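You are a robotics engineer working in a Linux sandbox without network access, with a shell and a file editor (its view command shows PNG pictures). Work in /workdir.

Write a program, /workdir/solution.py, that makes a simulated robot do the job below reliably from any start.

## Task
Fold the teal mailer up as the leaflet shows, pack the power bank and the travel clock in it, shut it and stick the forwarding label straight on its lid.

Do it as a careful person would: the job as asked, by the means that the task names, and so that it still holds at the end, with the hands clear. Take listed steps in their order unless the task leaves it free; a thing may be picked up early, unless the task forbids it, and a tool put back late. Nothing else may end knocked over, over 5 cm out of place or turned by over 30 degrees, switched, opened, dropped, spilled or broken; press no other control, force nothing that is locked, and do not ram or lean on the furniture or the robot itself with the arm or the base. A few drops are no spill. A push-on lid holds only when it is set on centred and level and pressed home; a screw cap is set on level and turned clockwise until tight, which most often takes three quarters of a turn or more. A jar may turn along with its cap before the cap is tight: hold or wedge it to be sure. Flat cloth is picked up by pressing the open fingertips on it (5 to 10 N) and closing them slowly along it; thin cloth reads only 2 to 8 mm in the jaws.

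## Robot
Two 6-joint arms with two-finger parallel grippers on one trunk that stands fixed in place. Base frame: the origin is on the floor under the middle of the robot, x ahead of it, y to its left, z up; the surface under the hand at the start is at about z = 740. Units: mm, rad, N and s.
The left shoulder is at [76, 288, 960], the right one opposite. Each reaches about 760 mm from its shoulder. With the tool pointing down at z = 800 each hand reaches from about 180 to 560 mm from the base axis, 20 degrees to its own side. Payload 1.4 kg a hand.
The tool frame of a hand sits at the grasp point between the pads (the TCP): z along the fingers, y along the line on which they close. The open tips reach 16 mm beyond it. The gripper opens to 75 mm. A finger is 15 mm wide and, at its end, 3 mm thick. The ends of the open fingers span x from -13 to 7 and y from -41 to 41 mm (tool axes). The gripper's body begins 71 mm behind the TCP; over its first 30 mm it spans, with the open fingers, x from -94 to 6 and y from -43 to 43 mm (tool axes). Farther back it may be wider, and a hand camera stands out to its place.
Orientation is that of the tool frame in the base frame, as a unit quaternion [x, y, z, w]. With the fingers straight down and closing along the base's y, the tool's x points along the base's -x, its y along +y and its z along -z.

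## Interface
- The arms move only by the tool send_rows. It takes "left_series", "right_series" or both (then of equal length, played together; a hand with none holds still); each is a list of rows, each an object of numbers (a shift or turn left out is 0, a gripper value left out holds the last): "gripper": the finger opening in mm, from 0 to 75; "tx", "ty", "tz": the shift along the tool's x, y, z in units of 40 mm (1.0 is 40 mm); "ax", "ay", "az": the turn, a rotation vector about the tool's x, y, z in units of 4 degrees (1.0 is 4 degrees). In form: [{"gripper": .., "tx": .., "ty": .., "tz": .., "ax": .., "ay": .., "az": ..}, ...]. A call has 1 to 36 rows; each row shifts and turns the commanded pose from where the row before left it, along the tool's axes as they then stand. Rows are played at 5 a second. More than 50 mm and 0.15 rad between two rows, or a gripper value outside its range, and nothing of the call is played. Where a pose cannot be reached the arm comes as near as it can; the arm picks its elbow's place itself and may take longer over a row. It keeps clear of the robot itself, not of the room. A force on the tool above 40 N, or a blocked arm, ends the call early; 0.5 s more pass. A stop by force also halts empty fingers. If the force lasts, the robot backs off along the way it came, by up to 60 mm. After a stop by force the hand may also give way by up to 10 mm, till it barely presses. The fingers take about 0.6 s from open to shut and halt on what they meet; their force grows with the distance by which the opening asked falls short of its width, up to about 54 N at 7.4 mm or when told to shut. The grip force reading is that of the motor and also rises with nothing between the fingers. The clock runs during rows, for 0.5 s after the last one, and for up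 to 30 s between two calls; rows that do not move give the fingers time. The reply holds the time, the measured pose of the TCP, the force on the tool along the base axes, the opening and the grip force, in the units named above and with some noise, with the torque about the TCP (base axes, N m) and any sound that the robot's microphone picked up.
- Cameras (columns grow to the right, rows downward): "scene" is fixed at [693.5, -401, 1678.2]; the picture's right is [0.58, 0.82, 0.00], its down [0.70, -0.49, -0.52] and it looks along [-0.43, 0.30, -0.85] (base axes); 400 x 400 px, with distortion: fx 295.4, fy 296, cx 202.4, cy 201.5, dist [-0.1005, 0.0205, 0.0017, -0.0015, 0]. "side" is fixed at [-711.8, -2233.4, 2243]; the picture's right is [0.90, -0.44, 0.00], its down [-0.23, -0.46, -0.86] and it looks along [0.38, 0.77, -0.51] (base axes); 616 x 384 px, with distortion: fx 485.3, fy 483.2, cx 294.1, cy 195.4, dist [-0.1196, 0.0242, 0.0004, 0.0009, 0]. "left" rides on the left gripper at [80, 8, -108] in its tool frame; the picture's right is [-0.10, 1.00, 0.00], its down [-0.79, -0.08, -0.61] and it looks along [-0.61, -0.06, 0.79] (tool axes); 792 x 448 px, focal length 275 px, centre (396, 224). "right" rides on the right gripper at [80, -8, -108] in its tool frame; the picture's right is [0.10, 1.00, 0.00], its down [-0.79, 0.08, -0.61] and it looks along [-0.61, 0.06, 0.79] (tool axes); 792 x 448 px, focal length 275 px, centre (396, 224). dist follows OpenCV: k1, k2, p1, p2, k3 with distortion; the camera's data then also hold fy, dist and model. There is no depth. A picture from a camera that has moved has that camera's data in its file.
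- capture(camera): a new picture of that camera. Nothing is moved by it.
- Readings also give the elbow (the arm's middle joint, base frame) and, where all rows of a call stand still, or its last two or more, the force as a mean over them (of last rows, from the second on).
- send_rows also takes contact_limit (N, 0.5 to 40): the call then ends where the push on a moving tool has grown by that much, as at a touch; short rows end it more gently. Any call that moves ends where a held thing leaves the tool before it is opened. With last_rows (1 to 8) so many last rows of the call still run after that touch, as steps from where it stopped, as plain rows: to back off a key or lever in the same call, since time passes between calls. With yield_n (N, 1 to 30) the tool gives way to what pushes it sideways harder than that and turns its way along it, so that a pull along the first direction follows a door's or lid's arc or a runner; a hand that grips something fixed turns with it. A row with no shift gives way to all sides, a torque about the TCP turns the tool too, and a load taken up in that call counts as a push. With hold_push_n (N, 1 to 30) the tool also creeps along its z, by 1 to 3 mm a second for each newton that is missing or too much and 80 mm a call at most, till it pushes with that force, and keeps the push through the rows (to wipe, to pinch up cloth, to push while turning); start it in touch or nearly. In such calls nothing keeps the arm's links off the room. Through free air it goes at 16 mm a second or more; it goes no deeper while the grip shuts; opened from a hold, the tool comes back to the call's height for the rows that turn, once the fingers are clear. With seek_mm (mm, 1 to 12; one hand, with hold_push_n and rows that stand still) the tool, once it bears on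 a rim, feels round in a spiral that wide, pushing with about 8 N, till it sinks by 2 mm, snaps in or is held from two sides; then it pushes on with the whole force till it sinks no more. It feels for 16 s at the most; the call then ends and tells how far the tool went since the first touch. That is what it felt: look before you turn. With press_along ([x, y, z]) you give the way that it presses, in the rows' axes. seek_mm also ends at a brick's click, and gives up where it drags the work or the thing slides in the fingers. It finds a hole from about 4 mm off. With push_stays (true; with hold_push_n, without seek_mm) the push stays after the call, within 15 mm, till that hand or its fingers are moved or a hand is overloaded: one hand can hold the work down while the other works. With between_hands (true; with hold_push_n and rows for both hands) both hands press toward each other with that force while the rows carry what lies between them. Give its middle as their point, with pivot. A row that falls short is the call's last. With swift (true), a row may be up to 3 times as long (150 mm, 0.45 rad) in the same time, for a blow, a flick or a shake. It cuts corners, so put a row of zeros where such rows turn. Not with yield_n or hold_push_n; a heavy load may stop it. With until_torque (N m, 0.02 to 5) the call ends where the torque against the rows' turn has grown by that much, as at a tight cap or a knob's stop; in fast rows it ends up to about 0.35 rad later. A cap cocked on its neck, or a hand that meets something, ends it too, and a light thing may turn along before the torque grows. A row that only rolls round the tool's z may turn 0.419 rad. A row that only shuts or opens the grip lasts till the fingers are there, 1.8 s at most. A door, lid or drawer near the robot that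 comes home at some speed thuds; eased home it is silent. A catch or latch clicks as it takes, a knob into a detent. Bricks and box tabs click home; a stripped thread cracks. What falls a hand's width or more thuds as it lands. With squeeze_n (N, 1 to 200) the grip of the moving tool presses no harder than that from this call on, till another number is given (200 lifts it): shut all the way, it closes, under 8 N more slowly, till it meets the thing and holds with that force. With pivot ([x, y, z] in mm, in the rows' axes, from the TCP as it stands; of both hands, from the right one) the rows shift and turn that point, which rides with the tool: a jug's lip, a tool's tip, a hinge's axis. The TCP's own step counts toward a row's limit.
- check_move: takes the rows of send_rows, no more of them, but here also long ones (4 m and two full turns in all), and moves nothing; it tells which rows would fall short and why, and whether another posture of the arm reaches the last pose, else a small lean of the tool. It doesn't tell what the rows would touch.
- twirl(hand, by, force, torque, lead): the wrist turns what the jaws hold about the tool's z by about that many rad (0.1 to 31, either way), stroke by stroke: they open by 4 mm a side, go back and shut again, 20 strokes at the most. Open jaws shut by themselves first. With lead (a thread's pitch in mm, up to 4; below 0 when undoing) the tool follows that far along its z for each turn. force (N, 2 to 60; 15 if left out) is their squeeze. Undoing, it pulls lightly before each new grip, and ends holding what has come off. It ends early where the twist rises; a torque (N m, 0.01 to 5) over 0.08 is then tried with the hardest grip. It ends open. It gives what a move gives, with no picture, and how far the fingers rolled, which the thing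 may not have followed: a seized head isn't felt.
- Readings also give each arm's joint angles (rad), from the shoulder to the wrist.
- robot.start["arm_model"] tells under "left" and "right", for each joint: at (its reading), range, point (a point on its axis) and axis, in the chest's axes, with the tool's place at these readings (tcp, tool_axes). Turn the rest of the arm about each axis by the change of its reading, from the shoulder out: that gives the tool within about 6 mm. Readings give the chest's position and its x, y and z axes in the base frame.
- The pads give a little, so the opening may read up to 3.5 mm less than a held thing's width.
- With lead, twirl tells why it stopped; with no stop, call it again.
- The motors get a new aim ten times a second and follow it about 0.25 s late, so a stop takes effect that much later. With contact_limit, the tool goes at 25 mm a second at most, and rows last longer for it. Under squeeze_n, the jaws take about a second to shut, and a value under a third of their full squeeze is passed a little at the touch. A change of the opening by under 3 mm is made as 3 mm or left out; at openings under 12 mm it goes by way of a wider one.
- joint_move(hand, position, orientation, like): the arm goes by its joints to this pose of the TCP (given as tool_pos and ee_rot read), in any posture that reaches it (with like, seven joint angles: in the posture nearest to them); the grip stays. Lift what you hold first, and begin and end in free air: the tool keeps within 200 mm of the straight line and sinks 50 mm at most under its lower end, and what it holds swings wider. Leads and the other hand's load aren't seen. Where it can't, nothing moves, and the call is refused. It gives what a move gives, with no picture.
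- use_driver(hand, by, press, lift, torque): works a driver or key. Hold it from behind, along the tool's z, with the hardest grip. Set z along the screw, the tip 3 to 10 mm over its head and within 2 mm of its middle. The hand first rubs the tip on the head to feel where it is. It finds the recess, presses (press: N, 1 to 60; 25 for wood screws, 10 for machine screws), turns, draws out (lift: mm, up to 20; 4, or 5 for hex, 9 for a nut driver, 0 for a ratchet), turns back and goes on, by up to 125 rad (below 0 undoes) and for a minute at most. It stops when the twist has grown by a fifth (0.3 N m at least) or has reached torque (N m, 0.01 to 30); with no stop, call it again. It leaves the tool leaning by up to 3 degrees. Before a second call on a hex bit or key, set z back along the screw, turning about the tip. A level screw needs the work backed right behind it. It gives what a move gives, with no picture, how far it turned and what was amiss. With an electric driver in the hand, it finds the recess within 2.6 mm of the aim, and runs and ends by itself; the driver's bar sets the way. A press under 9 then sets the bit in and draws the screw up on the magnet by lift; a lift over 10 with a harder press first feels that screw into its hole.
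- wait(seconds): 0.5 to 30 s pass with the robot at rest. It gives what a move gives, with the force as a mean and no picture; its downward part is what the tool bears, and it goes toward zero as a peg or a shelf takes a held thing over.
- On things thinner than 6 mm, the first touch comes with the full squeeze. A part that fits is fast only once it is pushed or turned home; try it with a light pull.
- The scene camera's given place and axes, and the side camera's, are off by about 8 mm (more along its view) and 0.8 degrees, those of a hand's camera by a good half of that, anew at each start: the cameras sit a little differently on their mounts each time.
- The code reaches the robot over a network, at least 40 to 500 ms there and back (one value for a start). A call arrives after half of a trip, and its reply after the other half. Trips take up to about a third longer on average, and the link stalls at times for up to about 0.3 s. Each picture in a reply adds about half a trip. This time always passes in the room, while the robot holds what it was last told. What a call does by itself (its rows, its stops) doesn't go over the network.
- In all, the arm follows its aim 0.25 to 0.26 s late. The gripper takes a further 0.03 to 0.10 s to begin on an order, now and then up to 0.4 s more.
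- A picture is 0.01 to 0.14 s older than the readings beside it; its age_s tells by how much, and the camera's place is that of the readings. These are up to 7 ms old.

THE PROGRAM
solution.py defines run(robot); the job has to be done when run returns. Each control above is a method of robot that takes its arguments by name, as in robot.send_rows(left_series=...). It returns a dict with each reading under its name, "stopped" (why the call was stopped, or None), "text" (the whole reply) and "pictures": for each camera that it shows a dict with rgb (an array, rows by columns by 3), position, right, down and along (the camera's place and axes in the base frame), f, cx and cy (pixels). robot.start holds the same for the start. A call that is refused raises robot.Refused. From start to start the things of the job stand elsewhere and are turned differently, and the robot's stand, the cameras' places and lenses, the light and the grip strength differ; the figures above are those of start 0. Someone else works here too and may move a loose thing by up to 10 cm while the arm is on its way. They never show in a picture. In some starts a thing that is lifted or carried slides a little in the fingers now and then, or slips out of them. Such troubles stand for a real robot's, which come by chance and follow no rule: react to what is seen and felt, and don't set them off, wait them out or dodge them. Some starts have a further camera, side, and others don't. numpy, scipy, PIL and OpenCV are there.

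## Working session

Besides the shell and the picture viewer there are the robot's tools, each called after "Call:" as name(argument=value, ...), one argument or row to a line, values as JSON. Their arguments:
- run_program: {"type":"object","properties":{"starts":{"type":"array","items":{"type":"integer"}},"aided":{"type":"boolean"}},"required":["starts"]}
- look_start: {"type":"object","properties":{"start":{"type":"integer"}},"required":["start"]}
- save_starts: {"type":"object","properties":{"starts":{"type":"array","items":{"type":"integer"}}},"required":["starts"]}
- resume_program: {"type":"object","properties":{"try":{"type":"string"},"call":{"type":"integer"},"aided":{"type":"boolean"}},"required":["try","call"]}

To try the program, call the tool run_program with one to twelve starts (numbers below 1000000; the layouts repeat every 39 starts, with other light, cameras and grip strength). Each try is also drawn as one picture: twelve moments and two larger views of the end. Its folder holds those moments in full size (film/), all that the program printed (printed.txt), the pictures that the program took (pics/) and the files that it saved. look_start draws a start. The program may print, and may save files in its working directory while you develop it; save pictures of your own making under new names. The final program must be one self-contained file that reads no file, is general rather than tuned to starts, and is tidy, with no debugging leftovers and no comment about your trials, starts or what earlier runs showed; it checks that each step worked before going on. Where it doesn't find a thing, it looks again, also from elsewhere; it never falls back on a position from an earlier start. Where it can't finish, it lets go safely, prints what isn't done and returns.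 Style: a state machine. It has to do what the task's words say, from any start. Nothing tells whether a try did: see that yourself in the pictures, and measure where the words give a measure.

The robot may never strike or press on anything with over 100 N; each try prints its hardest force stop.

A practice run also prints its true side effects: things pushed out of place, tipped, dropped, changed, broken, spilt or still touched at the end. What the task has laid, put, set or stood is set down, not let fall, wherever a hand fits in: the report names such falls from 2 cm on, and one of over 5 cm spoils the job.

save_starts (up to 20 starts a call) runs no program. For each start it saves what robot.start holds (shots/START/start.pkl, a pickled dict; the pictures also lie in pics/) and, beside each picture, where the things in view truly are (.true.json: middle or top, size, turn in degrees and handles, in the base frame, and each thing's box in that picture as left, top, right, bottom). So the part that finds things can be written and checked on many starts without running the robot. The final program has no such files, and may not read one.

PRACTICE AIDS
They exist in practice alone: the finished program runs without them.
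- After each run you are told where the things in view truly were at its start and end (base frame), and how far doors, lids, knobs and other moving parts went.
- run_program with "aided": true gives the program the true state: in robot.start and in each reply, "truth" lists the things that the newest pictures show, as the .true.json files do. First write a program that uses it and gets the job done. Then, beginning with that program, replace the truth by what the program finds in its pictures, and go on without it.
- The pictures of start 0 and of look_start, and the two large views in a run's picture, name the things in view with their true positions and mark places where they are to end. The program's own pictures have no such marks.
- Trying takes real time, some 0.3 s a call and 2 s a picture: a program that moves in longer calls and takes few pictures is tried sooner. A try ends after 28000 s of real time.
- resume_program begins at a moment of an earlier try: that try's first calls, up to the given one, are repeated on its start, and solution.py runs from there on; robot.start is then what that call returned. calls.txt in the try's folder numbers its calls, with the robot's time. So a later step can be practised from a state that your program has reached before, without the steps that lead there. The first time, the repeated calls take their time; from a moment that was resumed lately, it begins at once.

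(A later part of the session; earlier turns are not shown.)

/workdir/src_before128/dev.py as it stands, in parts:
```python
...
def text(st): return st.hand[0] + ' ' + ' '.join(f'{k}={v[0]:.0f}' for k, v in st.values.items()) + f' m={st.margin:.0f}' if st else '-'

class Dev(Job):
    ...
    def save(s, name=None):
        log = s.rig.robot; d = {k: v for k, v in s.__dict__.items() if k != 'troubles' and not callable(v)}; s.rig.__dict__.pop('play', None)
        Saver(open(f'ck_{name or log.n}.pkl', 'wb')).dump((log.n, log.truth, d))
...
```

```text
truly, at the start (base frame, mm): teal mailer middle [466.0, 130.0, 741.0], turned -158.0 degrees; power bank middle [556.0, -201.0, 748.0], turned 54.0 degrees; teal mailer inside top [467.0, 127.0, 743.0], turned -158.0 degrees; travel clock middle [391.0, -182.0, 749.0], turned 66.0 degrees; forwarding label middle [511.0, 358.0, 815.0], turned -93.0 degrees; teal mailer right lid wing middle [437.0, -69.0, 741.0], turned to 0.0 degrees (shut 90.0, open 0.0); teal mailer right front ear middle [331.0, 170.0, 741.0], turned to -0.0 degrees (shut 90.0, open 0.0); teal mailer right back ear middle [396.0, 9.0, 741.0], turned to 0.0 degrees (shut 90.0, open 0.0); teal mailer front wall middle [433.0, 212.0, 741.0], turned to 0.0 degrees (shut 90.0, open 0.0); teal mailer right inner wall middle [290.0, 60.0, 741.0], turned to 0.0 degrees (shut 90.0, open 0.0); teal mailer right wall top middle [322.0, 73.0, 741.0], turned to 0.0 degrees (shut 90.0, open 0.0); teal mailer right outer wall middle [354.0, 86.0, 741.0], turned to -0.0 degrees (shut 90.0, open 0.0); teal mailer lid middle [530.0, -32.0, 741.0], turned to 0.0 degrees (shut 90.0, open 0.0); teal mailer tuck flap middle [561.0, -108.0, 741.0], turned to 0.0 degrees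 (shut 90.0, open 0.0); teal mailer back wall middle [498.0, 48.0, 741.0], turned to -0.0 degrees (shut 90.0, open 0.0); teal mailer left front ear middle [536.0, 252.0, 741.0], turned to -0.0 degrees (shut 90.0, open 0.0)
truly, at the end (base frame, mm): teal mailer middle [443.0, 23.0, 741.0], turned -130.0 degrees; power bank middle [464.0, 45.0, 751.0], turned 49.0 degrees; travel clock middle [426.0, -9.0, 752.0], turned 51.0 degrees; forwarding label middle [428.0, 14.0, 804.0], turned -132.0 degrees; teal mailer right wall top middle [388.0, -42.0, 805.0], turned to 83.2 degrees (shut 90.0, open 0.0); teal mailer right back ear middle [412.0, -62.0, 771.0], turned to 89.5 degrees (shut 90.0, open 0.0); teal mailer right outer wall middle [386.0, -44.0, 773.0], turned to 89.6 degrees (shut 90.0, open 0.0); label feeder middle [536.0, 358.0, 777.0], turned -89.0 degrees; teal mailer right inner wall middle [390.0, -39.0, 774.0], turned to 96.1 degrees (shut 90.0, open 0.0); teal mailer right lid wing middle [394.0, -36.0, 779.0], turned to 90.5 degrees (shut 90.0, open 0.0); teal mailer right front ear middle [364.0, -21.0, 772.0], turned to 89.5 degrees (shut 90.0, open 0.0); teal mailer front wall middle [400.0, 60.0, 773.0], turned to 89.4 degrees (shut 90.0, open 0.0); teal mailer tuck flap middle [402.0, 58.0, 772.0], turned to 88.2 degrees (shut 90.0, open 0.0); teal mailer left front ear middle [474.0, 109.0, 772.0], turned to 89.5 degrees (shut 90.0, open 0.0); teal mailer left wall top middle [498.0, 88.0, 805.0], turned to 84.8 degrees (shut 90.0, open 0.0); teal mailer left lid wing middle [494.0, 81.0, 779.0], turned to 89.7 degrees (shut 90.0, open 0.0)
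truly, parts that move: teal mailer right lid wing turns from 90 (shut) to 0 (open) degrees: 0 at the start, 0 to 167.8 on the way, 90.5 at the end; teal mailer right front ear turns from 90 (shut) to 0 (open) degrees: -0 at the start, -42.1 to 172 on the way, 89.5 at the end; teal mailer right back ear turns from 90 (shut) to 0 (open) degrees: 0 at the start, -28.2 to 159.6 on the way, 89.5 at the end; teal mailer front wall turns from 90 (shut) to 0 (open) degrees: 0 at the start, 0 to 151.9 on the way, 89.4 at the end; teal mailer right inner wall turns from 90 (shut) to 0 (open) degrees: 0 at the start, 0 to 111.1 on the way, 96.1 at the end; teal mailer right wall top turns from 90 (shut) to 0 (open) degrees: 0 at the start, -0.2 to 99.3 on the way, 83.2 at the end; teal mailer right outer wall turns from 90 (shut) to 0 (open) degrees: -0 at the start, -0.1 to 90.4 on the way, 89.6 at the end; teal mailer lid turns from 90 (shut) to 0 (open) degrees: 0 at the start, -27.3 to 91.5 on the way, 91.4 at the end

start 221: the program ran to its end; ended at 2014 s after 855 calls; force stops 0; side effects: none; picture: runs/129_start221/film.png
truly, at the start (base frame, mm): teal mailer middle [529.0, -103.0, 741.0], turned 110.0 degrees; power bank middle [565.0, -385.0, 748.0], turned -141.0 degrees; teal mailer inside top [525.0, -104.0, 743.0], turned 110.0 degrees; travel clock middle [416.0, -341.0, 749.0], turned -21.0 degrees; forwarding label middle [394.0, 299.0, 815.0], turned -92.0 degrees; teal mailer tuck flap middle [287.0, -189.0, 741.0], turned to -0.0 degrees (shut 90.0, open 0.0); teal mailer lid middle [365.0, -161.0, 741.0], turned to 0.0 degrees (shut 90.0, open 0.0); teal mailer left lid wing middle [398.0, -256.0, 741.0], turned to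 0.0 degrees (shut 90.0, open 0.0); teal mailer right lid wing middle [331.0, -67.0, 741.0], turned to 0.0 degrees (shut 90.0, open 0.0); teal mailer back wall middle [446.0, -132.0, 741.0], turned to -0.0 degrees (shut 90.0, open 0.0); teal mailer left back ear middle [484.0, -235.0, 741.0], turned to 0.0 degrees (shut 90.0, open 0.0); teal mailer right back ear middle [411.0, -28.0, 741.0], turned to 0.0 degrees (shut 90.0, open 0.0); teal mailer right inner wall middle [466.0, 75.0, 741.0], turned to 0.0 degrees (shut 90.0, open 0.0); teal mailer right wall top middle [477.0, 43.0, 741.0], turned to 0.0 degrees (shut 90.0, open 0.0); teal mailer right outer wall middle [489.0, 10.0, 741.0], turned to -0.0 degrees (shut 90.0, open 0.0); teal mailer left outer wall middle [569.0, -216.0, 741.0], turned to -0.0 degrees (shut 90.0, open 0.0)
truly, at the end (base frame, mm): teal mailer middle [429.0, 13.0, 741.0], turned -131.0 degrees; power bank middle [454.0, 34.0, 751.0], turned -131.0 degrees; travel clock middle [415.0, -16.0, 752.0], turned -130.0 degrees; forwarding label middle [415.0, -1.0, 804.0], turned -133.0 degrees; label feeder middle [442.0, 298.0, 777.0], turned -93.0 degrees; teal mailer right wall top middle [373.0, -52.0, 805.0], turned to 83.4 degrees (shut 90.0, open 0.0); teal mailer right back ear middle [397.0, -72.0, 771.0], turned to 89.5 degrees (shut 90.0, open 0.0); teal mailer right outer wall middle [371.0, -54.0, 773.0], turned to 89.6 degrees (shut 90.0, open 0.0); teal mailer right lid wing middle [381.0, -45.0, 779.0], turned to 95.4 degrees (shut 90.0, open 0.0); teal mailer right front ear middle [349.0, -31.0, 772.0], turned to 89.5 degrees (shut 90.0, open 0.0); teal mailer front wall middle [386.0, 50.0, 773.0], turned to 89.4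 degrees (shut 90.0, open 0.0); teal mailer tuck flap middle [388.0, 48.0, 772.0], turned to 88.1 degrees (shut 90.0, open 0.0); teal mailer left front ear middle [460.0, 98.0, 772.0], turned to 89.5 degrees (shut 90.0, open 0.0); teal mailer left wall top middle [484.0, 77.0, 805.0], turned to 83.3 degrees (shut 90.0, open 0.0); teal mailer left lid wing middle [480.0, 70.0, 779.0], turned to 89.1 degrees (shut 90.0, open 0.0); teal mailer left inner wall middle [482.0, 74.0, 774.0], turned to 96.0 degrees (shut 90.0, open 0.0)
truly, parts that move: teal mailer tuck flap turns from 90 (shut) to 0 (open) degrees: -0 at the start, -0 to 118.5 on the way, 88.1 at the end; teal mailer lid turns from 90 (shut) to 0 (open) degrees: 0 at the start, -26.2 to 91.5 on the way, 91.5 at the end; teal mailer left lid wing turns from 90 (shut) to 0 (open) degrees: 0 at the start, 0 to 169 on the way, 89.1 at the end; teal mailer right lid wing turns from 90 (shut) to 0 (open) degrees: 0 at the start, 0 to 172 on the way, 95.4 at the end; teal mailer back wall turns from 90 (shut) to 0 (open) degrees: -0 at the start, -3.1 to 148.7 on the way, 90.9 at the end; teal mailer left back ear turns from 90 (shut) to 0 (open) degrees: 0 at the start, -29.9 to 156.7 on the way, 89.5 at the end; teal mailer right back ear turns from 90 (shut) to 0 (open) degrees: 0 at the start, -29.2 to 163.1 on the way, 89.5 at the end; teal mailer right inner wall turns from 90 (shut) to 0 (open) degrees: 0 at the start, -0.1 to 111 on the way, 95.9 at the end

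start 222: the simulator could not run this start; take another

start 223: the program ran to its end; ended at 1817 s after 766 calls; force stops 0; side effects: none; picture: runs/129_start223/film.png
truly, at the start (base frame, mm): teal mailer middle [448.0, -4.0, 741.0], turned -83.0 degrees; power bank middle [649.0, -199.0, 748.0], turned -128.0 degrees; teal mailer inside top [452.0, -3.0, 743.0], turned -83.0 degrees; travel clock middle [608.0, -341.0, 749.0], turned 82.0 degrees; forwarding label middle [481.0, 314.0, 815.0], turned -80.0 degrees; teal mailer left front ear middle [349.0, 95.0, 741.0], turned to -0.0 degrees (shut 90.0, open 0.0); teal mailer front wall middle [361.0, -14.0, 741.0], turned to 0.0 degrees (shut 90.0, open 0.0); teal mailer left outer wall middle [434.0, 115.0, 741.0], turned to -0.0 degrees (shut 90.0, open 0.0); teal mailer left wall top middle [430.0, 150.0, 741.0], turned to -0.0 degrees (shut 90.0, open 0.0); teal mailer left inner wall middle [426.0, 184.0, 741.0], turned to 0.0 degrees (shut 90.0, open 0.0); teal mailer left back ear middle [521.0, 116.0, 741.0], turned to 0.0 degrees (shut 90.0, open 0.0); teal mailer right front ear middle [375.0, -123.0, 741.0], turned to -0.0 degrees (shut 90.0, open 0.0); teal mailer back wall middle [536.0, 7.0, 741.0], turned to -0.0 degrees (shut 90.0, open 0.0); teal mailer right outer wall middle [462.0, -123.0, 741.0], turned to -0.0 degrees (shut 90.0, open 0.0); label feeder middle [528.0, 323.0, 777.0], turned -80.0 degrees; teal mailer right wall top middle [466.0, -157.0, 741.0], turned to -0.0 degrees (shut 90.0, open 0.0)
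truly, at the end (base frame, mm): teal mailer middle [433.0, 21.0, 741.0], turned -129.0 degrees; power bank middle [463.0, 42.0, 751.0], turned -131.0 degrees; teal mailer inside top [436.0, 18.0, 743.0], turned -129.0 degrees; travel clock middle [422.0, -8.0, 752.0], turned 51.0 degrees; forwarding label middle [423.0, 9.0, 804.0], turned -127.0 degrees; label feeder middle [501.0, 317.0, 777.0], turned -85.0 degrees; teal mailer right wall top middle [380.0, -46.0, 804.0], turned to 91.0 degrees (shut 90.0, open 0.0); teal mailer right outer wall middle [378.0, -48.0, 773.0], turned to 89.6 degrees (shut 90.0, open 0.0); teal mailer right inner wall middle [382.0, -43.0, 773.0], turned to 88.4 degrees (shut 90.0, open 0.0); teal mailer right lid wing middle [386.0, -40.0, 779.0], turned to 90.5 degrees (shut 90.0, open 0.0); teal mailer front wall middle [389.0, 56.0, 773.0], turned to 89.4 degrees (shut 90.0, open 0.0); teal mailer tuck flap middle [392.0, 55.0, 772.0], turned to 88.1 degrees (shut 90.0, open 0.0); teal mailer left front ear middle [462.0, 107.0, 772.0], turned to 89.5 degrees (shut 90.0, open 0.0); teal mailer left wall top middle [487.0, 87.0, 805.0], turned to 87.9 degrees (shut 90.0, open 0.0); teal mailer left lid wing middle [483.0, 79.0, 779.0], turned to 91.0 degrees (shut 90.0, open 0.0); teal mailer left outer wall middle [489.0, 89.0, 773.0], turned to 89.6 degrees (shut 90.0, open 0.0)
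truly, parts that move: teal mailer left front ear turns from 90 (shut) to 0 (open) degrees: -0 at the start, -46.3 to 170.3 on the way, 89.5 at the end; teal mailer front wall turns from 90 (shut) to 0 (open) degrees: 0 at the start, 0 to 153 on the way, 89.4 at the end; teal mailer left outer wall turns from 90 (shut) to 0 (open) degrees: -0 at the start, -0.3 to 90.5 on the way, 89.6 at the end; teal mailer left wall top turns from 90 (shut) to 0 (open) degrees: -0 at the start, -0.2 to 99.1 on the way, 87.9 at the end; teal mailer left inner wall turns from 90 (shut) to 0 (open) degrees: 0 at the start, -0.1 to 107.6 on the way, 91.5 at the end; teal mailer left back ear turns from 90 (shut) to 0 (open) degrees: 0 at the start, -27.1 to 166 on the way, 89.5 at the end; teal mailer right front ear turns from 90 (shut) to 0 (open) degrees: -0 at the start, -46.4 to 164.3 on the way, 89.5 at the end; teal mailer back wall turns from 90 (shut) to 0 (open) degrees: -0 at the start, -4.3 to 147.4 on the way, 90.9 at the end
```

```bash
cd /workdir && grep -n "not in the fingers" src/*.py && sed -n 355,480p src/job.py
```

```text
src/job.py:446:            raise Setback(f'the {item.name} is not in the fingers')
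            box, edge = self.belief.box(), -SIGN[end] * FLOOR_X * X
            self.steer(box @ placed(rot_y(-8 * SIGN[end]), edge, edge) @ inverse(box))
            self.rig.move(hand, box @ backed(near.poses[1], [0, -30]), step=8, rest=2)
            self.bear()
            self.expect(**dict(zip(panels, (50, 10, 3))))
        else:
            self.approach(stroke)
        self.leg(stroke, 'up', step=8)
        self.follow(stroke, 'over')
        self.expect(**dict(zip(panels, (51, 53, 62))))
        for i in range(3):
            self.leg(stroke, 'down', slice(i, i + 1), step=5, rest=1)
        self.release()
        self.stand_back([OTHER[hand]])
        self.seat(stroke)

    def seat(self, stroke):
        """Pinch a rolled side and rock it till its tabs click; pinching it aslant frees tabs that catch on the floor."""
        caught = True
        for _ in range(5):
            self.leg(stroke, 'wide' if caught else 'loose', step=5, angle=4, rest=1)
            self.rig.grip(stroke.hand, 0, rest=4, squeeze_n=30)
            self.leg(stroke, 'level', angle=2.5, rest=3)
            self.shut_on(stroke.hand, 6, 28)
            caught = self.arms[stroke.hand].width > 11
            if not caught and self.rig.clicks < 2:
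                self.leg(stroke, 'seat', angle=2.5, rest=2)
            self.leg(stroke, 'ease', rest=1)
            if self.rig.clicks >= 2:
                break
        self.leg(stroke, 'loose', step=5, angle=4, rest=1, squeeze_n=200)
        self.leg(stroke, 'leave')
        if self.rig.clicks < 2:
            raise Setback('the tabs did not click home')

    # ---- packing

    def grasp(self, item, kinds):
        """The first of some kinds of grip for which there is room, and a stroke that takes an item with it."""
        take = thing_stroke(inverse(self.belief.box()) @ item.pose, item.half)
        with self.planner.ignoring([item.name]):
            for kind in kinds:
                stroke = self.planner.best([Family(take, **kind)], 'right')
                if stroke and (stroke.margin > 2 or kind is kinds[-1]):
                    return kind, stroke
        raise Setback(f'the {item.name} is out of reach')

    def moved(self, item, stroke):
        """Look whether an item is still where a stroke has it, if need be from elsewhere; the stroke follows a small shift."""
        arm, before, box = self.arms[stroke.hand], item.pose, self.belief.box()
        tool, opening, shot = arm.tool, arm.opening, self.rig.shot(stroke.hand)
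        unclear = not (self.spot(item, [shot]) or item.stays(shot, 6))
        if unclear:
            self.seek(item)
        if (np.array(apart(before, item.pose)) > (14, 10)).any():
            return True
        if unclear:
            item.pose = before
            self.travel(stroke.hand, tool, opening)
        stroke.shift(inverse(box) @ item.pose @ inverse(before) @ box)
        return False

    def pick(self, item, *kinds):
        """Take an item up from the table. Gives the kind of grip."""
        self.release()
        self.stand_back(['left'])
        for _ in range(5):
            kind, stroke = self.grasp(item, kinds)
            near = stroke.legs['near']
            self.travel('right', self.belief.box() @ near.poses[0], near.openings[0])
            if not self.moved(item, stroke):
                self.arrive(stroke, 'near', slice(1, None), tolerance=2)
                if not self.moved(item, stroke):
                    break
        else:
            raise Setback(f'the {item.name} does not stay put')
        self.arrive(stroke, 'near', slice(1, None), tolerance=3)
        self.leg(stroke, 'in', step=6, rest=2)
        self.rig.grip('right', 0, rest=6, squeeze_n=25)
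        self.loads['right'] = Load(item, stroke, item.points_in(self.arms['right'].tool))
        del self.planner.blocks[item.name]
        self.check_load()
        self.leg(stroke, 'near', slice(1, None), rest=1)
        self.check_load()
        return kind

    def check_load(self):
        item = self.loads['right'].thing
        if abs(self.arms['right'].width - 2 * item.half[0]) > 8:
            del self.loads['right']
            item.pose = frame(item.pose[:3, :3], (*self.arms['right'].tool[:2, 3], TABLE_Z))
            raise Setback(f'the {item.name} is not in the fingers')

    def set_down(self, stroke):
        self.check_load()
        self.leg(stroke, 'in', step=5, rest=2)
        self.rig.grip('right', stroke.legs['in'].openings[0], squeeze_n=200)
        del self.loads['right']
        self.leg(stroke, 'near', slice(None, None, -1), rest=1)

    def set_aside(self):
        """Put the item that is held on the table, well out of the mailer's way and where it can be taken up for packing."""
        item, grip, _ = self.loads['right']
        box, planner, options = self.belief.box(), self.planner, []
        kinds = dict(skew=[0], **grip.kept('facing', 'lean', 'tilt', 'along')), dict(LEVEL_GRIP, lean=PACKING_LEANS[:1])
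        room = np.minimum(planner.table_room(PARKING), 85)
        worth = 3 * room + np.minimum(np.linalg.norm(PARKING[:, :2] - FLAT_PLACE[:2], axis=1), 400)
        for rank, place in enumerate(PARKING[np.argsort(-worth)[:(room > 55).sum()]]):
            for pose in frame(rot_z(np.array([65, 90, 115, 245, 270, 295])), place):
                down, up = (planner.best([Family(thing_stroke(inverse(box) @ pose, item.half), **kind)], 'right') for kind in kinds)
                if down:
                    options.append((min(down.score, up.score if up else -50) - 0.3 * rank, down, pose))
            if rank > 5 and any(score > 0 for score, _, _ in options):
                break
        if not options:
            raise Setback(f'there is no room to set the {item.name} down')
        _, stroke, pose = max(options, key=lambda option: option[0])
        self.travel('right', box @ stroke.legs['near'].poses[1], 0)
        self.set_down(stroke)
        item.pose = pose
        planner.blocks[item.name] = item.block
        self.parked.add(item.name)

    def inside(self, item, shot):
        """Whether a picture shows an item in the mailer; notes the floor that it covers."""
        cells = item.cells_inside(shot, self.belief.box(), self.belief.shape)
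```

```bash
cd /workdir && ls -d runs/129_*; ls -la runs/129_start222 2>/dev/null; tail -3 runs/129_start222/calls.txt 2>/dev/null; cat runs/129_start222/printed.txt 2>/dev/null; for d in runs/129_start*; do echo "== $d: $(cat $d/printed.txt 2>/dev/null| tr '\n' ' ')"; done; ls runs/129_start218/film; ls runs/129_start218/pics | grep png | wc -l;  ls runs/129_start218/pics | grep png | tail -70 | tr '\n' ' '
```

```text
runs/129_start212
runs/129_start213
runs/129_start214
runs/129_start215
runs/129_start216
runs/129_start217
runs/129_start218
runs/129_start219
runs/129_start220
runs/129_start221
runs/129_start222
runs/129_start223
total 188
drwxr-xr-x   4 agent agent   4096 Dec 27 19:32 .
drwxr-xr-x 232 agent agent  12288 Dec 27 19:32 ..
drwxr-xr-x   2 agent agent  12288 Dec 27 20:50 .link
drwxr-xr-x   2 agent agent   4096 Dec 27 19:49 pics
-rw-r--r--   1 agent agent      0 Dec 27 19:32 printed.txt
-rw-r--r--   1 agent agent 156609 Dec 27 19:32 solution.py
== runs/129_start212: 
== runs/129_start213: 
== runs/129_start214: 
== runs/129_start215: 
== runs/129_start216: While finding the things: the forwarding label was not found. 
== runs/129_start217: 
== runs/129_start218: While folding the ears: the mailer has moved. While rolling in the sides: no camera can get a view. 
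== runs/129_start219: While folding the back wall: a move ended early: stopped in row 2 (right hand): the arm was blocked; the commanded pose is now the measured one. While folding the back wall: a move ended early: stopped in row 3 (right hand): the arm was blocked; the commanded pose is now the measured one. 
== runs/129_start220: 
== runs/129_start221: 
== runs/129_start222: 
== runs/129_start223: 
00_0s.png
01_74s.png
02_111s.png
03_220s.png
04_350s.png
05_515s.png
06_808s.png
07_1058s.png
08_1315s.png
09_1617s.png
10_1890s.png
11_2268s.png
133
405_right.png 428_right.png 440_right.png 447_left.png 466_left.png 472_left.png 487_right.png 506_right.png 508_right.png 514_left.png 526_right.png 533_right.png 543_left.png 544_right.png 546_left.png 547_right.png 549_left.png 550_right.png 554_right.png 567_left.png 593_left.png 595_left.png 608_right.png 625_right.png 631_left.png 633_left.png 649_right.png 682_right.png 684_right.png 687_right.png 693_right.png 702_right.png 704_right.png 706_right.png 709_right.png 715_right.png 723_right.png 727_left.png 741_right.png 752_right.png 754_right.png 760_right.png 774_left.png 791_left.png 802_left.png 813_right.png 830_right.png 832_right.png 838_right.png 883_right.png 886_left.png 887_right.png 889_left.png 890_right.png 892_left.png 893_right.png 897_left.png 903_left.png 922_right.png 924_right.png 926_right.png 933_right.png 944_right.png 952_right.png 960_right.png 968_right.png 976_right.png 984_right.png 987_right.png 989_right.png 
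```

View /workdir/runs/129_start218/film.png

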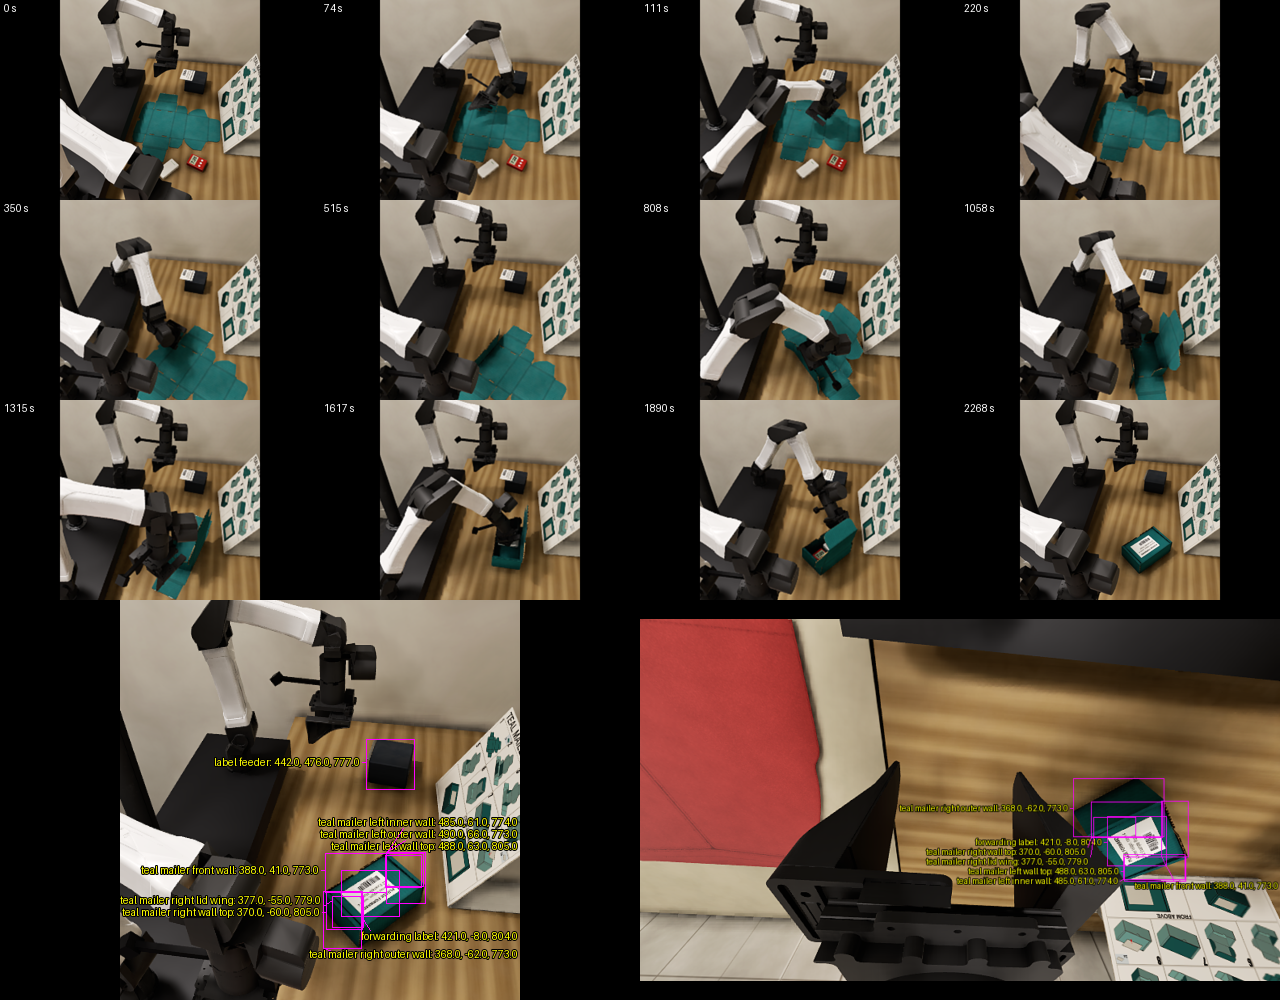

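```bash
cd /workdir && ls -l --time-style=full-iso runs/129_start222/pics | grep png | awk '{print $7, $9}' | cut -c1-8,19- | tail -8; ls runs/129_start222/pics | grep -c png; for s in 212 213 214 215 216 217 218 219 220 221 223; do echo -n "$s: "; ls -l --time-style=full-iso runs/129_start$s/pics | grep png | awk '{print $7}' | cut -c1-8 | sort | sed -n '1p;$p' | tr '\n' ' '; echo; done; ps aux --sort=-%cpu | head -5 | cut -c1-160
python3 - <<'E'
from PIL import Image, ImageDraw
import glob
fs=['runs/129_start218/pics/%s.png'%n for n in ('723_right','741_right','752_right','760_right')]+sorted(glob.glob('runs/129_start222/pics/*.png'))[-5:]
W=Image.new('RGB',(3*594,3*336))
for i,f in enumerate(fs):
    im=Image.open(f).convert('RGB').resize((594,336)); ImageDraw.Draw(im).text((4,4),f[5:],fill=(255,255,0)); W.paste(im,(i%3*594,i//3*336))
W.save('tmp/a.png')
E
```

```text
00:00:00 160_left.png
00:00:00 174_right.png
00:00:00 195_right.png
00:00:00 199_left.png
00:00:00 216_right.png
00:00:00 227_left.png
00:00:00 257_left.png
00:00:00 259_left.png
45
212: 00:00:00 00:00:00 
213: 00:00:00 00:00:00 
214: 00:00:00 00:00:00 
215: 00:00:00 00:00:00 
216: 00:00:00 00:00:00 
217: 00:00:00 00:00:00 
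218: 00:00:00 00:00:00 
219: 00:00:00 00:00:00 
220: 00:00:00 00:00:00 
221: 00:00:00 00:00:00 
223: 00:00:00 00:00:00 
USER       PID %CPU %MEM    VSZ   RSS TTY      STAT START   TIME COMMAND
agent    28809 25.0  0.1   7112  4236 ?        R    20:50   0:00 ps aux --sort=-%cpu
agent    28723  7.4  0.0   5936  3192 ?        S    20:50   0:00 bash /dev/fd/3
root     27648  2.1  0.0      0     0 ?        I    18:32   2:55 [kdamond.0]
```

View /workdir/tmp/a.png

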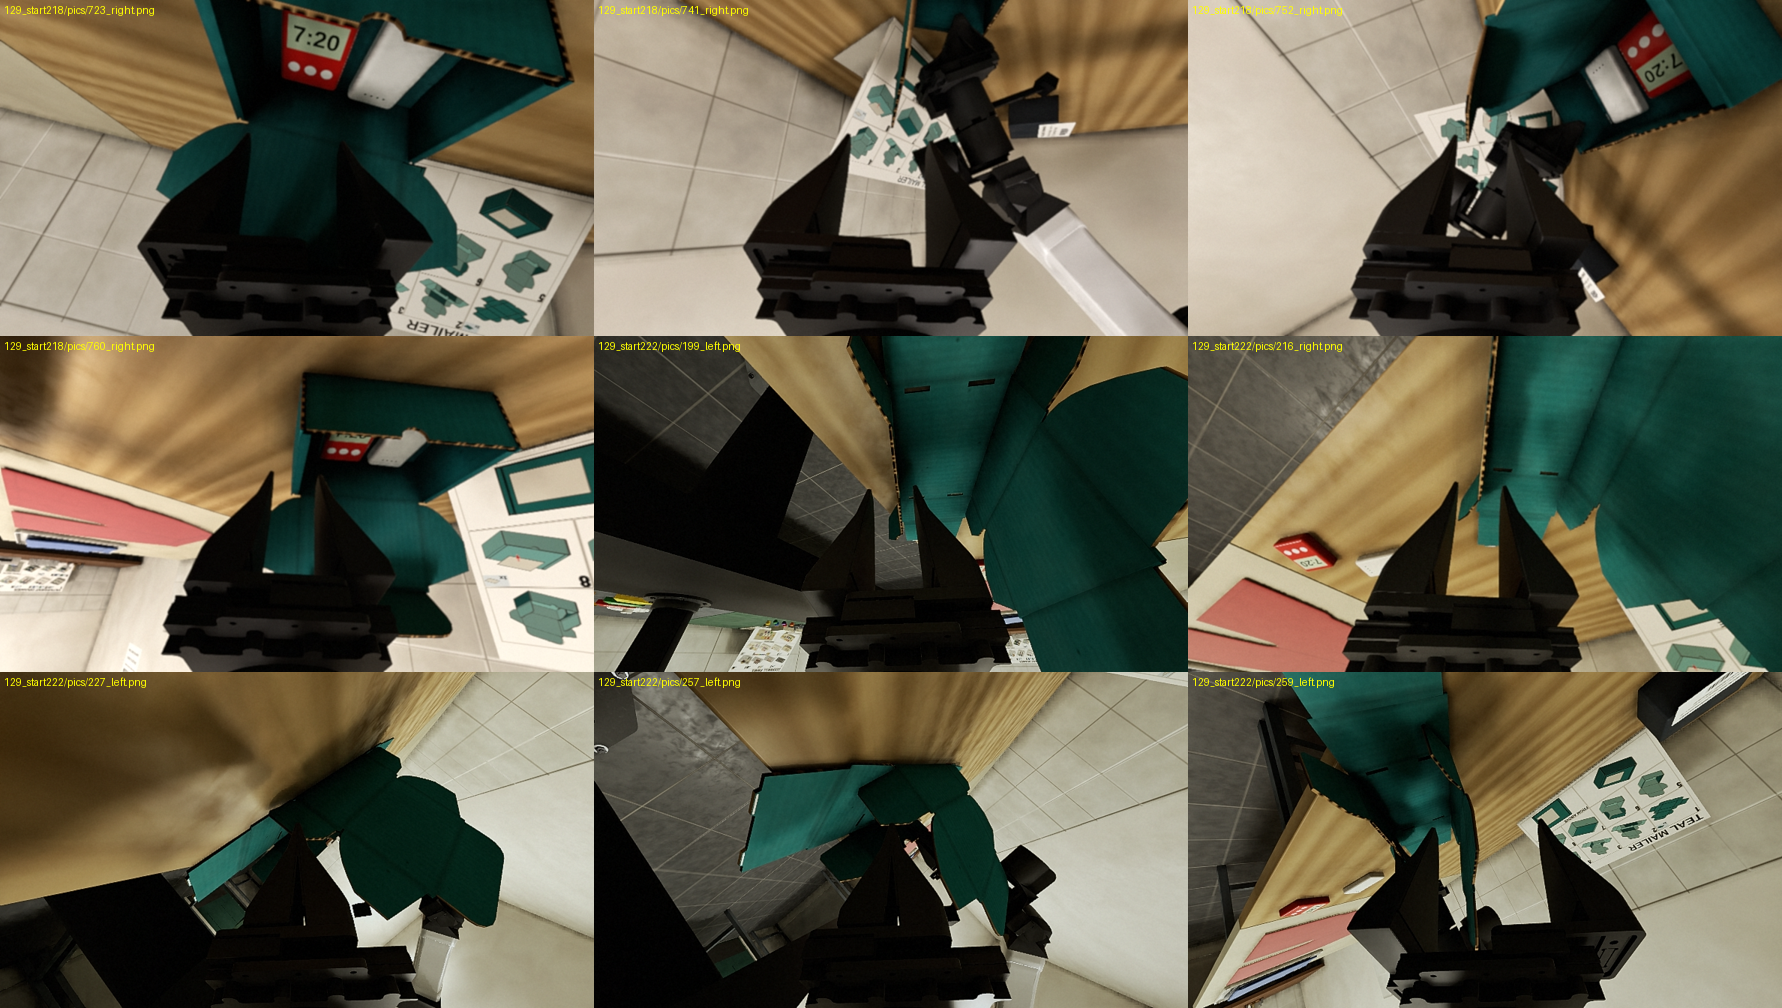

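```bash
cd /workdir && grep -nE "^\s*while |itertools\.(count|cycle|repeat)|least_squares\(|minimize\(|time\.sleep" solution.py; for n in $(grep -nE "^\s*while " solution.py | cut -d: -f1); do echo "--- $n"; sed -n "$((n-6)),$((n+10))p" solution.py; done
```

```text
892:    fits = [minimize(misfit, guess, method='Nelder-Mead', options=dict(initial_simplex=guess + simplex, maxfev=70))
981:        fit = min((least_squares(misses, (*middle[:2], yaw, *usual), loss='soft_l1', max_nfev=20) for yaw in (0, 60, 120)),
1307:        while way[-1] != 1:
2381:        while self.state is not State.DONE:
--- 1307
    costs, checked = length(nodes[:, None], nodes) + 40, set()
    for _ in range(400):
        before = csgraph.dijkstra(csr_matrix(costs), indices=1, return_predecessors=True)[1]
        if before[0] < 0:
            break
        way = [0]
        while way[-1] != 1:
            way.append(before[way[-1]])
        for a, b in zip(way, way[1:]):
            if (a, b) not in checked and not clear(np.linspace(nodes[a], nodes[b], int(costs[a, b] / 14))).all():
                costs[a, b] = costs[b, a] = 0
                break
            checked.add((a, b))
        else:
            return nodes[way]
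    return None

--- 2381
        self.visits, self.tries, self.staged = Counter(), Counter(), None
        self.items = [Thing('power bank', (46, 88, 17), 'white', 8), Thing('travel clock', (54, 72, 18), 'red', 7)]
        self.label = Thing('forwarding label', (*2 * LABEL, 0), 'white', 0)
        self.rolled, self.parked, self.packed, self.outcomes = set(), set(), {}, {}

    def run(self):
        while self.state is not State.DONE:
            self.state = self.step(self.state)

    def step(self, state):
        self.visits[state] += 1
        if state not in (State.RECOVER, State.GIVE_UP):
            self.pending = state
        if self.visits[state] > self.MOST_VISITS * (1 + (state is State.RECOVER)):
            return State.GIVE_UP
        try:
            return getattr(self, state.name.lower())()
```

Call:
run_program(
  starts=[222,224,225,226,227,228,229,230,231,232,233],
  aided=false,
)

```text
start 222: the program ran to its end; ended at 1976 s after 807 calls; force stops 0; side effects: none; picture: runs/130_start222/film.png
truly, at the start (base frame, mm): teal mailer middle [419.0, 38.0, 741.0], turned -66.0 degrees; power bank middle [486.0, -333.0, 748.0], turned -20.0 degrees; teal mailer inside top [422.0, 40.0, 743.0], turned -66.0 degrees; travel clock middle [607.0, -186.0, 749.0], turned -49.0 degrees; forwarding label middle [633.0, 386.0, 815.0], turned -85.0 degrees; teal mailer left wall top middle [356.0, 180.0, 741.0], turned to -0.0 degrees (shut 90.0, open 0.0); teal mailer left inner wall middle [342.0, 211.0, 741.0], turned to 0.0 degrees (shut 90.0, open 0.0); teal mailer left outer wall middle [370.0, 148.0, 741.0], turned to -0.0 degrees (shut 90.0, open 0.0); teal mailer left front ear middle [295.0, 104.0, 741.0],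 turned to -0.0 degrees (shut 90.0, open 0.0); teal mailer left back ear middle [453.0, 174.0, 741.0], turned to 0.0 degrees (shut 90.0, open 0.0); teal mailer front wall middle [338.0, 3.0, 741.0], turned to 0.0 degrees (shut 90.0, open 0.0); teal mailer back wall middle [499.0, 74.0, 741.0], turned to -0.0 degrees (shut 90.0, open 0.0); teal mailer left lid wing middle [538.0, 201.0, 741.0], turned to 0.0 degrees (shut 90.0, open 0.0); teal mailer lid middle [578.0, 109.0, 741.0], turned to 0.0 degrees (shut 90.0, open 0.0); teal mailer right outer wall middle [467.0, -71.0, 741.0], turned to -0.0 degrees (shut 90.0, open 0.0); teal mailer right front ear middle [384.0, -97.0, 741.0], turned to -0.0 degrees (shut 90.0, open 0.0)
truly, at the end (base frame, mm): teal mailer middle [429.0, 33.0, 741.0], turned -128.0 degrees; power bank middle [457.0, 52.0, 751.0], turned -129.0 degrees; teal mailer inside top [432.0, 30.0, 743.0], turned -128.0 degrees; travel clock middle [418.0, 2.0, 752.0], turned -129.0 degrees; forwarding label middle [417.0, 21.0, 804.0], turned -128.0 degrees; teal mailer right wall top middle [376.0, -34.0, 805.0], turned to 81.5 degrees (shut 90.0, open 0.0); teal mailer right back ear middle [401.0, -53.0, 771.0], turned to 89.5 degrees (shut 90.0, open 0.0); teal mailer right outer wall middle [374.0, -37.0, 773.0], turned to 89.6 degrees (shut 90.0, open 0.0); teal mailer right inner wall middle [379.0, -31.0, 775.0], turned to 97.8 degrees (shut 90.0, open 0.0); teal mailer right lid wing middle [383.0, -28.0, 779.0], turned to 91.2 degrees (shut 90.0, open 0.0); teal mailer right front ear middle [352.0, -14.0, 772.0], turned to 89.5 degrees (shut 90.0, open 0.0); teal mailer front wall middle [385.0, 68.0, 773.0], turned to 89.4 degrees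 (shut 90.0, open 0.0); teal mailer tuck flap middle [387.0, 66.0, 772.0], turned to 88.2 degrees (shut 90.0, open 0.0); teal mailer left front ear middle [457.0, 119.0, 772.0], turned to 89.5 degrees (shut 90.0, open 0.0); teal mailer left wall top middle [482.0, 100.0, 805.0], turned to 85.2 degrees (shut 90.0, open 0.0); teal mailer left lid wing middle [477.0, 92.0, 779.0], turned to 92.2 degrees (shut 90.0, open 0.0)
truly, parts that move: teal mailer left wall top turns from 90 (shut) to 0 (open) degrees: -0 at the start, -0.2 to 98.6 on the way, 85.2 at the end; teal mailer left inner wall turns from 90 (shut) to 0 (open) degrees: 0 at the start, 0 to 109.9 on the way, 94.1 at the end; teal mailer left outer wall turns from 90 (shut) to 0 (open) degrees: -0 at the start, -0 to 90.4 on the way, 89.6 at the end; teal mailer left front ear turns from 90 (shut) to 0 (open) degrees: -0 at the start, -48.9 to 167.9 on the way, 89.5 at the end; teal mailer left back ear turns from 90 (shut) to 0 (open) degrees: 0 at the start, -30.6 to 157.2 on the way, 89.5 at the end; teal mailer front wall turns from 90 (shut) to 0 (open) degrees: 0 at the start, 0 to 153.7 on the way, 89.4 at the end; teal mailer back wall turns from 90 (shut) to 0 (open) degrees: -0 at the start, -4.1 to 148.8 on the way, 91 at the end; teal mailer left lid wing turns from 90 (shut) to 0 (open) degrees: 0 at the start, 0 to 172 on the way, 92.2 at the end
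While folding the ears: the power bank is not in the fingers.

start 224: the program ran to its end; ended at 2068 s after 885 calls; force stops 0; side effects: none; picture: runs/130_start224/film.png
truly, at the start (base frame, mm): teal mailer middle [335.0, -11.0, 741.0], turned -104.0 degrees; power bank middle [290.0, -408.0, 748.0], turned -74.0 degrees; teal mailer inside top [339.0, -12.0, 743.0], turned -104.0 degrees; travel clock middle [512.0, -321.0, 749.0], turned 93.0 degrees; forwarding label middle [510.0, 161.0, 815.0], turned -101.0 degrees; teal mailer front wall middle [250.0, 10.0, 741.0], turned to 0.0 degrees (shut 90.0, open 0.0); teal mailer left front ear middle [277.0, 116.0, 741.0], turned to -0.0 degrees (shut 90.0, open 0.0); teal mailer left outer wall middle [364.0, 105.0, 741.0], turned to -0.0 degrees (shut 90.0, open 0.0); teal mailer right front ear middle [225.0, -97.0, 741.0], turned to -0.0 degrees (shut 90.0, open 0.0); teal mailer left wall top middle [372.0, 139.0, 741.0], turned to -0.0 degrees (shut 90.0, open 0.0); teal mailer right outer wall middle [306.0, -128.0, 741.0], turned to -0.0 degrees (shut 90.0, open 0.0); teal mailer back wall middle [421.0, -33.0, 741.0], turned to -0.0 degrees (shut 90.0, open 0.0); teal mailer right inner wall middle [290.0, -195.0, 741.0], turned to 0.0 degrees (shut 90.0, open 0.0); teal mailer left back ear middle [446.0, 75.0, 741.0], turned to 0.0 degrees (shut 90.0, open 0.0); teal mailer left inner wall middle [381.0, 172.0, 741.0], turned to 0.0 degrees (shut 90.0, open 0.0); teal mailer right wall top middle [298.0, -162.0, 741.0], turned to -0.0 degrees (shut 90.0, open 0.0)
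truly, at the end (base frame, mm): teal mailer middle [421.0, -35.0, 741.0], turned -133.0 degrees; power bank middle [443.0, -17.0, 751.0], turned -134.0 degrees; teal mailer inside top [424.0, -38.0, 743.0], turned -133.0 degrees; travel clock middle [399.0, -66.0, 752.0], turned 43.0 degrees; forwarding label middle [414.0, -47.0, 804.0], turned -134.0 degrees; teal mailer right wall top middle [363.0, -97.0, 805.0], turned to 86.5 degrees (shut 90.0, open 0.0); teal mailer right back ear middle [385.0, -119.0, 771.0], turned to 89.5 degrees (shut 90.0, open 0.0); teal mailer right outer wall middle [360.0, -100.0, 773.0], turned to 89.6 degrees (shut 90.0, open 0.0); teal mailer right inner wall middle [365.0, -95.0, 774.0], turned to 92.8 degrees (shut 90.0, open 0.0); teal mailer right lid wing middle [369.0, -92.0, 779.0], turned to 90.9 degrees (shut 90.0, open 0.0); teal mailer right front ear middle [340.0, -76.0, 772.0], turned to 89.5 degrees (shut 90.0, open 0.0); teal mailer lid middle [421.0, -36.0, 802.0], turned to 91.4 degrees (shut 90.0, open 0.0); teal mailer back wall middle [462.0, -74.0, 773.0], turned to 91.0 degrees (shut 90.0, open 0.0); teal mailer left front ear middle [456.0, 48.0, 772.0], turned to 89.5 degrees (shut 90.0, open 0.0); teal mailer front wall middle [379.0, 4.0, 773.0], turned to 89.3 degrees (shut 90.0, open 0.0); label feeder middle [553.0, 154.0, 777.0], turned -101.0 degrees
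truly, parts that move: teal mailer front wall turns from 90 (shut) to 0 (open) degrees: 0 at the start, 0 to 155.4 on the way, 89.3 at the end; teal mailer left front ear turns from 90 (shut) to 0 (open) degrees: -0 at the start, -54.6 to 164.7 on the way, 89.5 at the end; teal mailer left outer wall turns from 90 (shut) to 0 (open) degrees: -0 at the start, -0.2 to 90.4 on the way, 89.6 at the end; teal mailer right front ear turns from 90 (shut) to 0 (open) degrees: -0 at the start, -54.6 to 164.1 on the way, 89.5 at the end; teal mailer left wall top turns from 90 (shut) to 0 (open) degrees: -0 at the start, -0.2 to 90.7 on the way, 79.9 at the end; teal mailer right outer wall turns from 90 (shut) to 0 (open) degrees: -0 at the start, -0 to 90.4 on the way, 89.6 at the end; teal mailer back wall turns from 90 (shut) to 0 (open) degrees: -0 at the start, -4.8 to 148.2 on the way, 91 at the end; teal mailer right inner wall turns from 90 (shut) to 0 (open) degrees: 0 at the start, 0 to 111.6 on the way, 92.8 at the end
While raising the front wall: the power bank is not in the fingers.

start 225: the program ran to its end; ended at 1460 s after 649 calls; force stops 0; side effects: none; picture: runs/130_start225/film.png
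truly, at the start (base frame, mm): teal mailer middle [427.0, -73.0, 741.0], turned -93.0 degrees; power bank middle [673.0, -256.0, 748.0], turned 63.0 degrees; teal mailer inside top [431.0, -73.0, 743.0], turned -93.0 degrees; travel clock middle [545.0, -278.0, 749.0], turned -41.0 degrees; forwarding label middle [448.0, 387.0, 815.0], turned -103.0 degrees; teal mailer right front ear middle [335.0, -178.0, 741.0], turned to -0.0 degrees (shut 90.0, open 0.0); teal mailer left front ear middle [346.0, 41.0, 741.0], turned to -0.0 degrees (shut 90.0, open 0.0); teal mailer right outer wall middle [422.0, -193.0, 741.0], turned to -0.0 degrees (shut 90.0, open 0.0); teal mailer right wall top middle [420.0, -228.0, 741.0], turned to -0.0 degrees (shut 90.0, open 0.0); teal mailer right inner wall middle [418.0, -262.0, 741.0], turned to 0.0 degrees (shut 90.0, open 0.0); teal mailer left wall top middle [435.0, 82.0, 741.0], turned to -0.0 degrees (shut 90.0, open 0.0); teal mailer left inner wall middle [437.0, 116.0, 741.0], turned to 0.0 degrees (shut 90.0, open 0.0); teal mailer front wall middle [340.0, -69.0, 741.0], turned to 0.0 degrees (shut 90.0, open 0.0); teal mailer left outer wall middle [433.0, 47.0, 741.0], turned to -0.0 degrees (shut 90.0, open 0.0); teal mailer right back ear middle [509.0, -187.0, 741.0], turned to -0.0 degrees (shut 90.0, open 0.0); teal mailer back wall middle [515.0, -77.0, 741.0], turned to -0.0 degrees (shut 90.0, open 0.0)
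truly, at the end (base frame, mm): teal mailer middle [427.0, 25.0, 741.0], turned -90.0 degrees; power bank middle [767.0, -281.0, 748.0], turned 66.0 degrees; teal mailer inside top [431.0, 25.0, 743.0], turned -90.0 degrees; travel clock middle [405.0, -467.0, 749.0], turned -116.0 degrees; forwarding label middle [448.0, 387.0, 815.0], turned -103.0 degrees; label feeder middle [495.0, 376.0, 777.0], turned -103.0 degrees; teal mailer left front ear middle [395.0, 111.0, 772.0], turned to 89.5 degrees (shut 90.0, open 0.0); teal mailer left wall top middle [427.0, 111.0, 805.0], turned to 81.8 degrees (shut 90.0, open 0.0); teal mailer left lid wing middle [485.0, 125.0, 860.0], turned to 0.5 degrees (shut 90.0, open 0.0); teal mailer left outer wall middle [427.0, 114.0, 773.0], turned to 89.6 degrees (shut 90.0, open 0.0); teal mailer left inner wall middle [427.0, 107.0, 774.0], turned to 97.5 degrees (shut 90.0, open 0.0); teal mailer right front ear middle [394.0, -59.0, 772.0], turned to 89.5 degrees (shut 90.0, open 0.0); teal mailer right wall top middle [426.0, -60.0, 805.0], turned to 86.5 degrees (shut 90.0, open 0.0); teal mailer right lid wing middle [484.0, -75.0, 860.0], turned to 1.3 degrees (shut 90.0, open 0.0); teal mailer right outer wall middle [426.0, -63.0, 773.0], turned to 89.6 degrees (shut 90.0, open 0.0); teal mailer front wall middle [370.0, 26.0, 773.0], turned to 89.0 degrees (shut 90.0, open 0.0)
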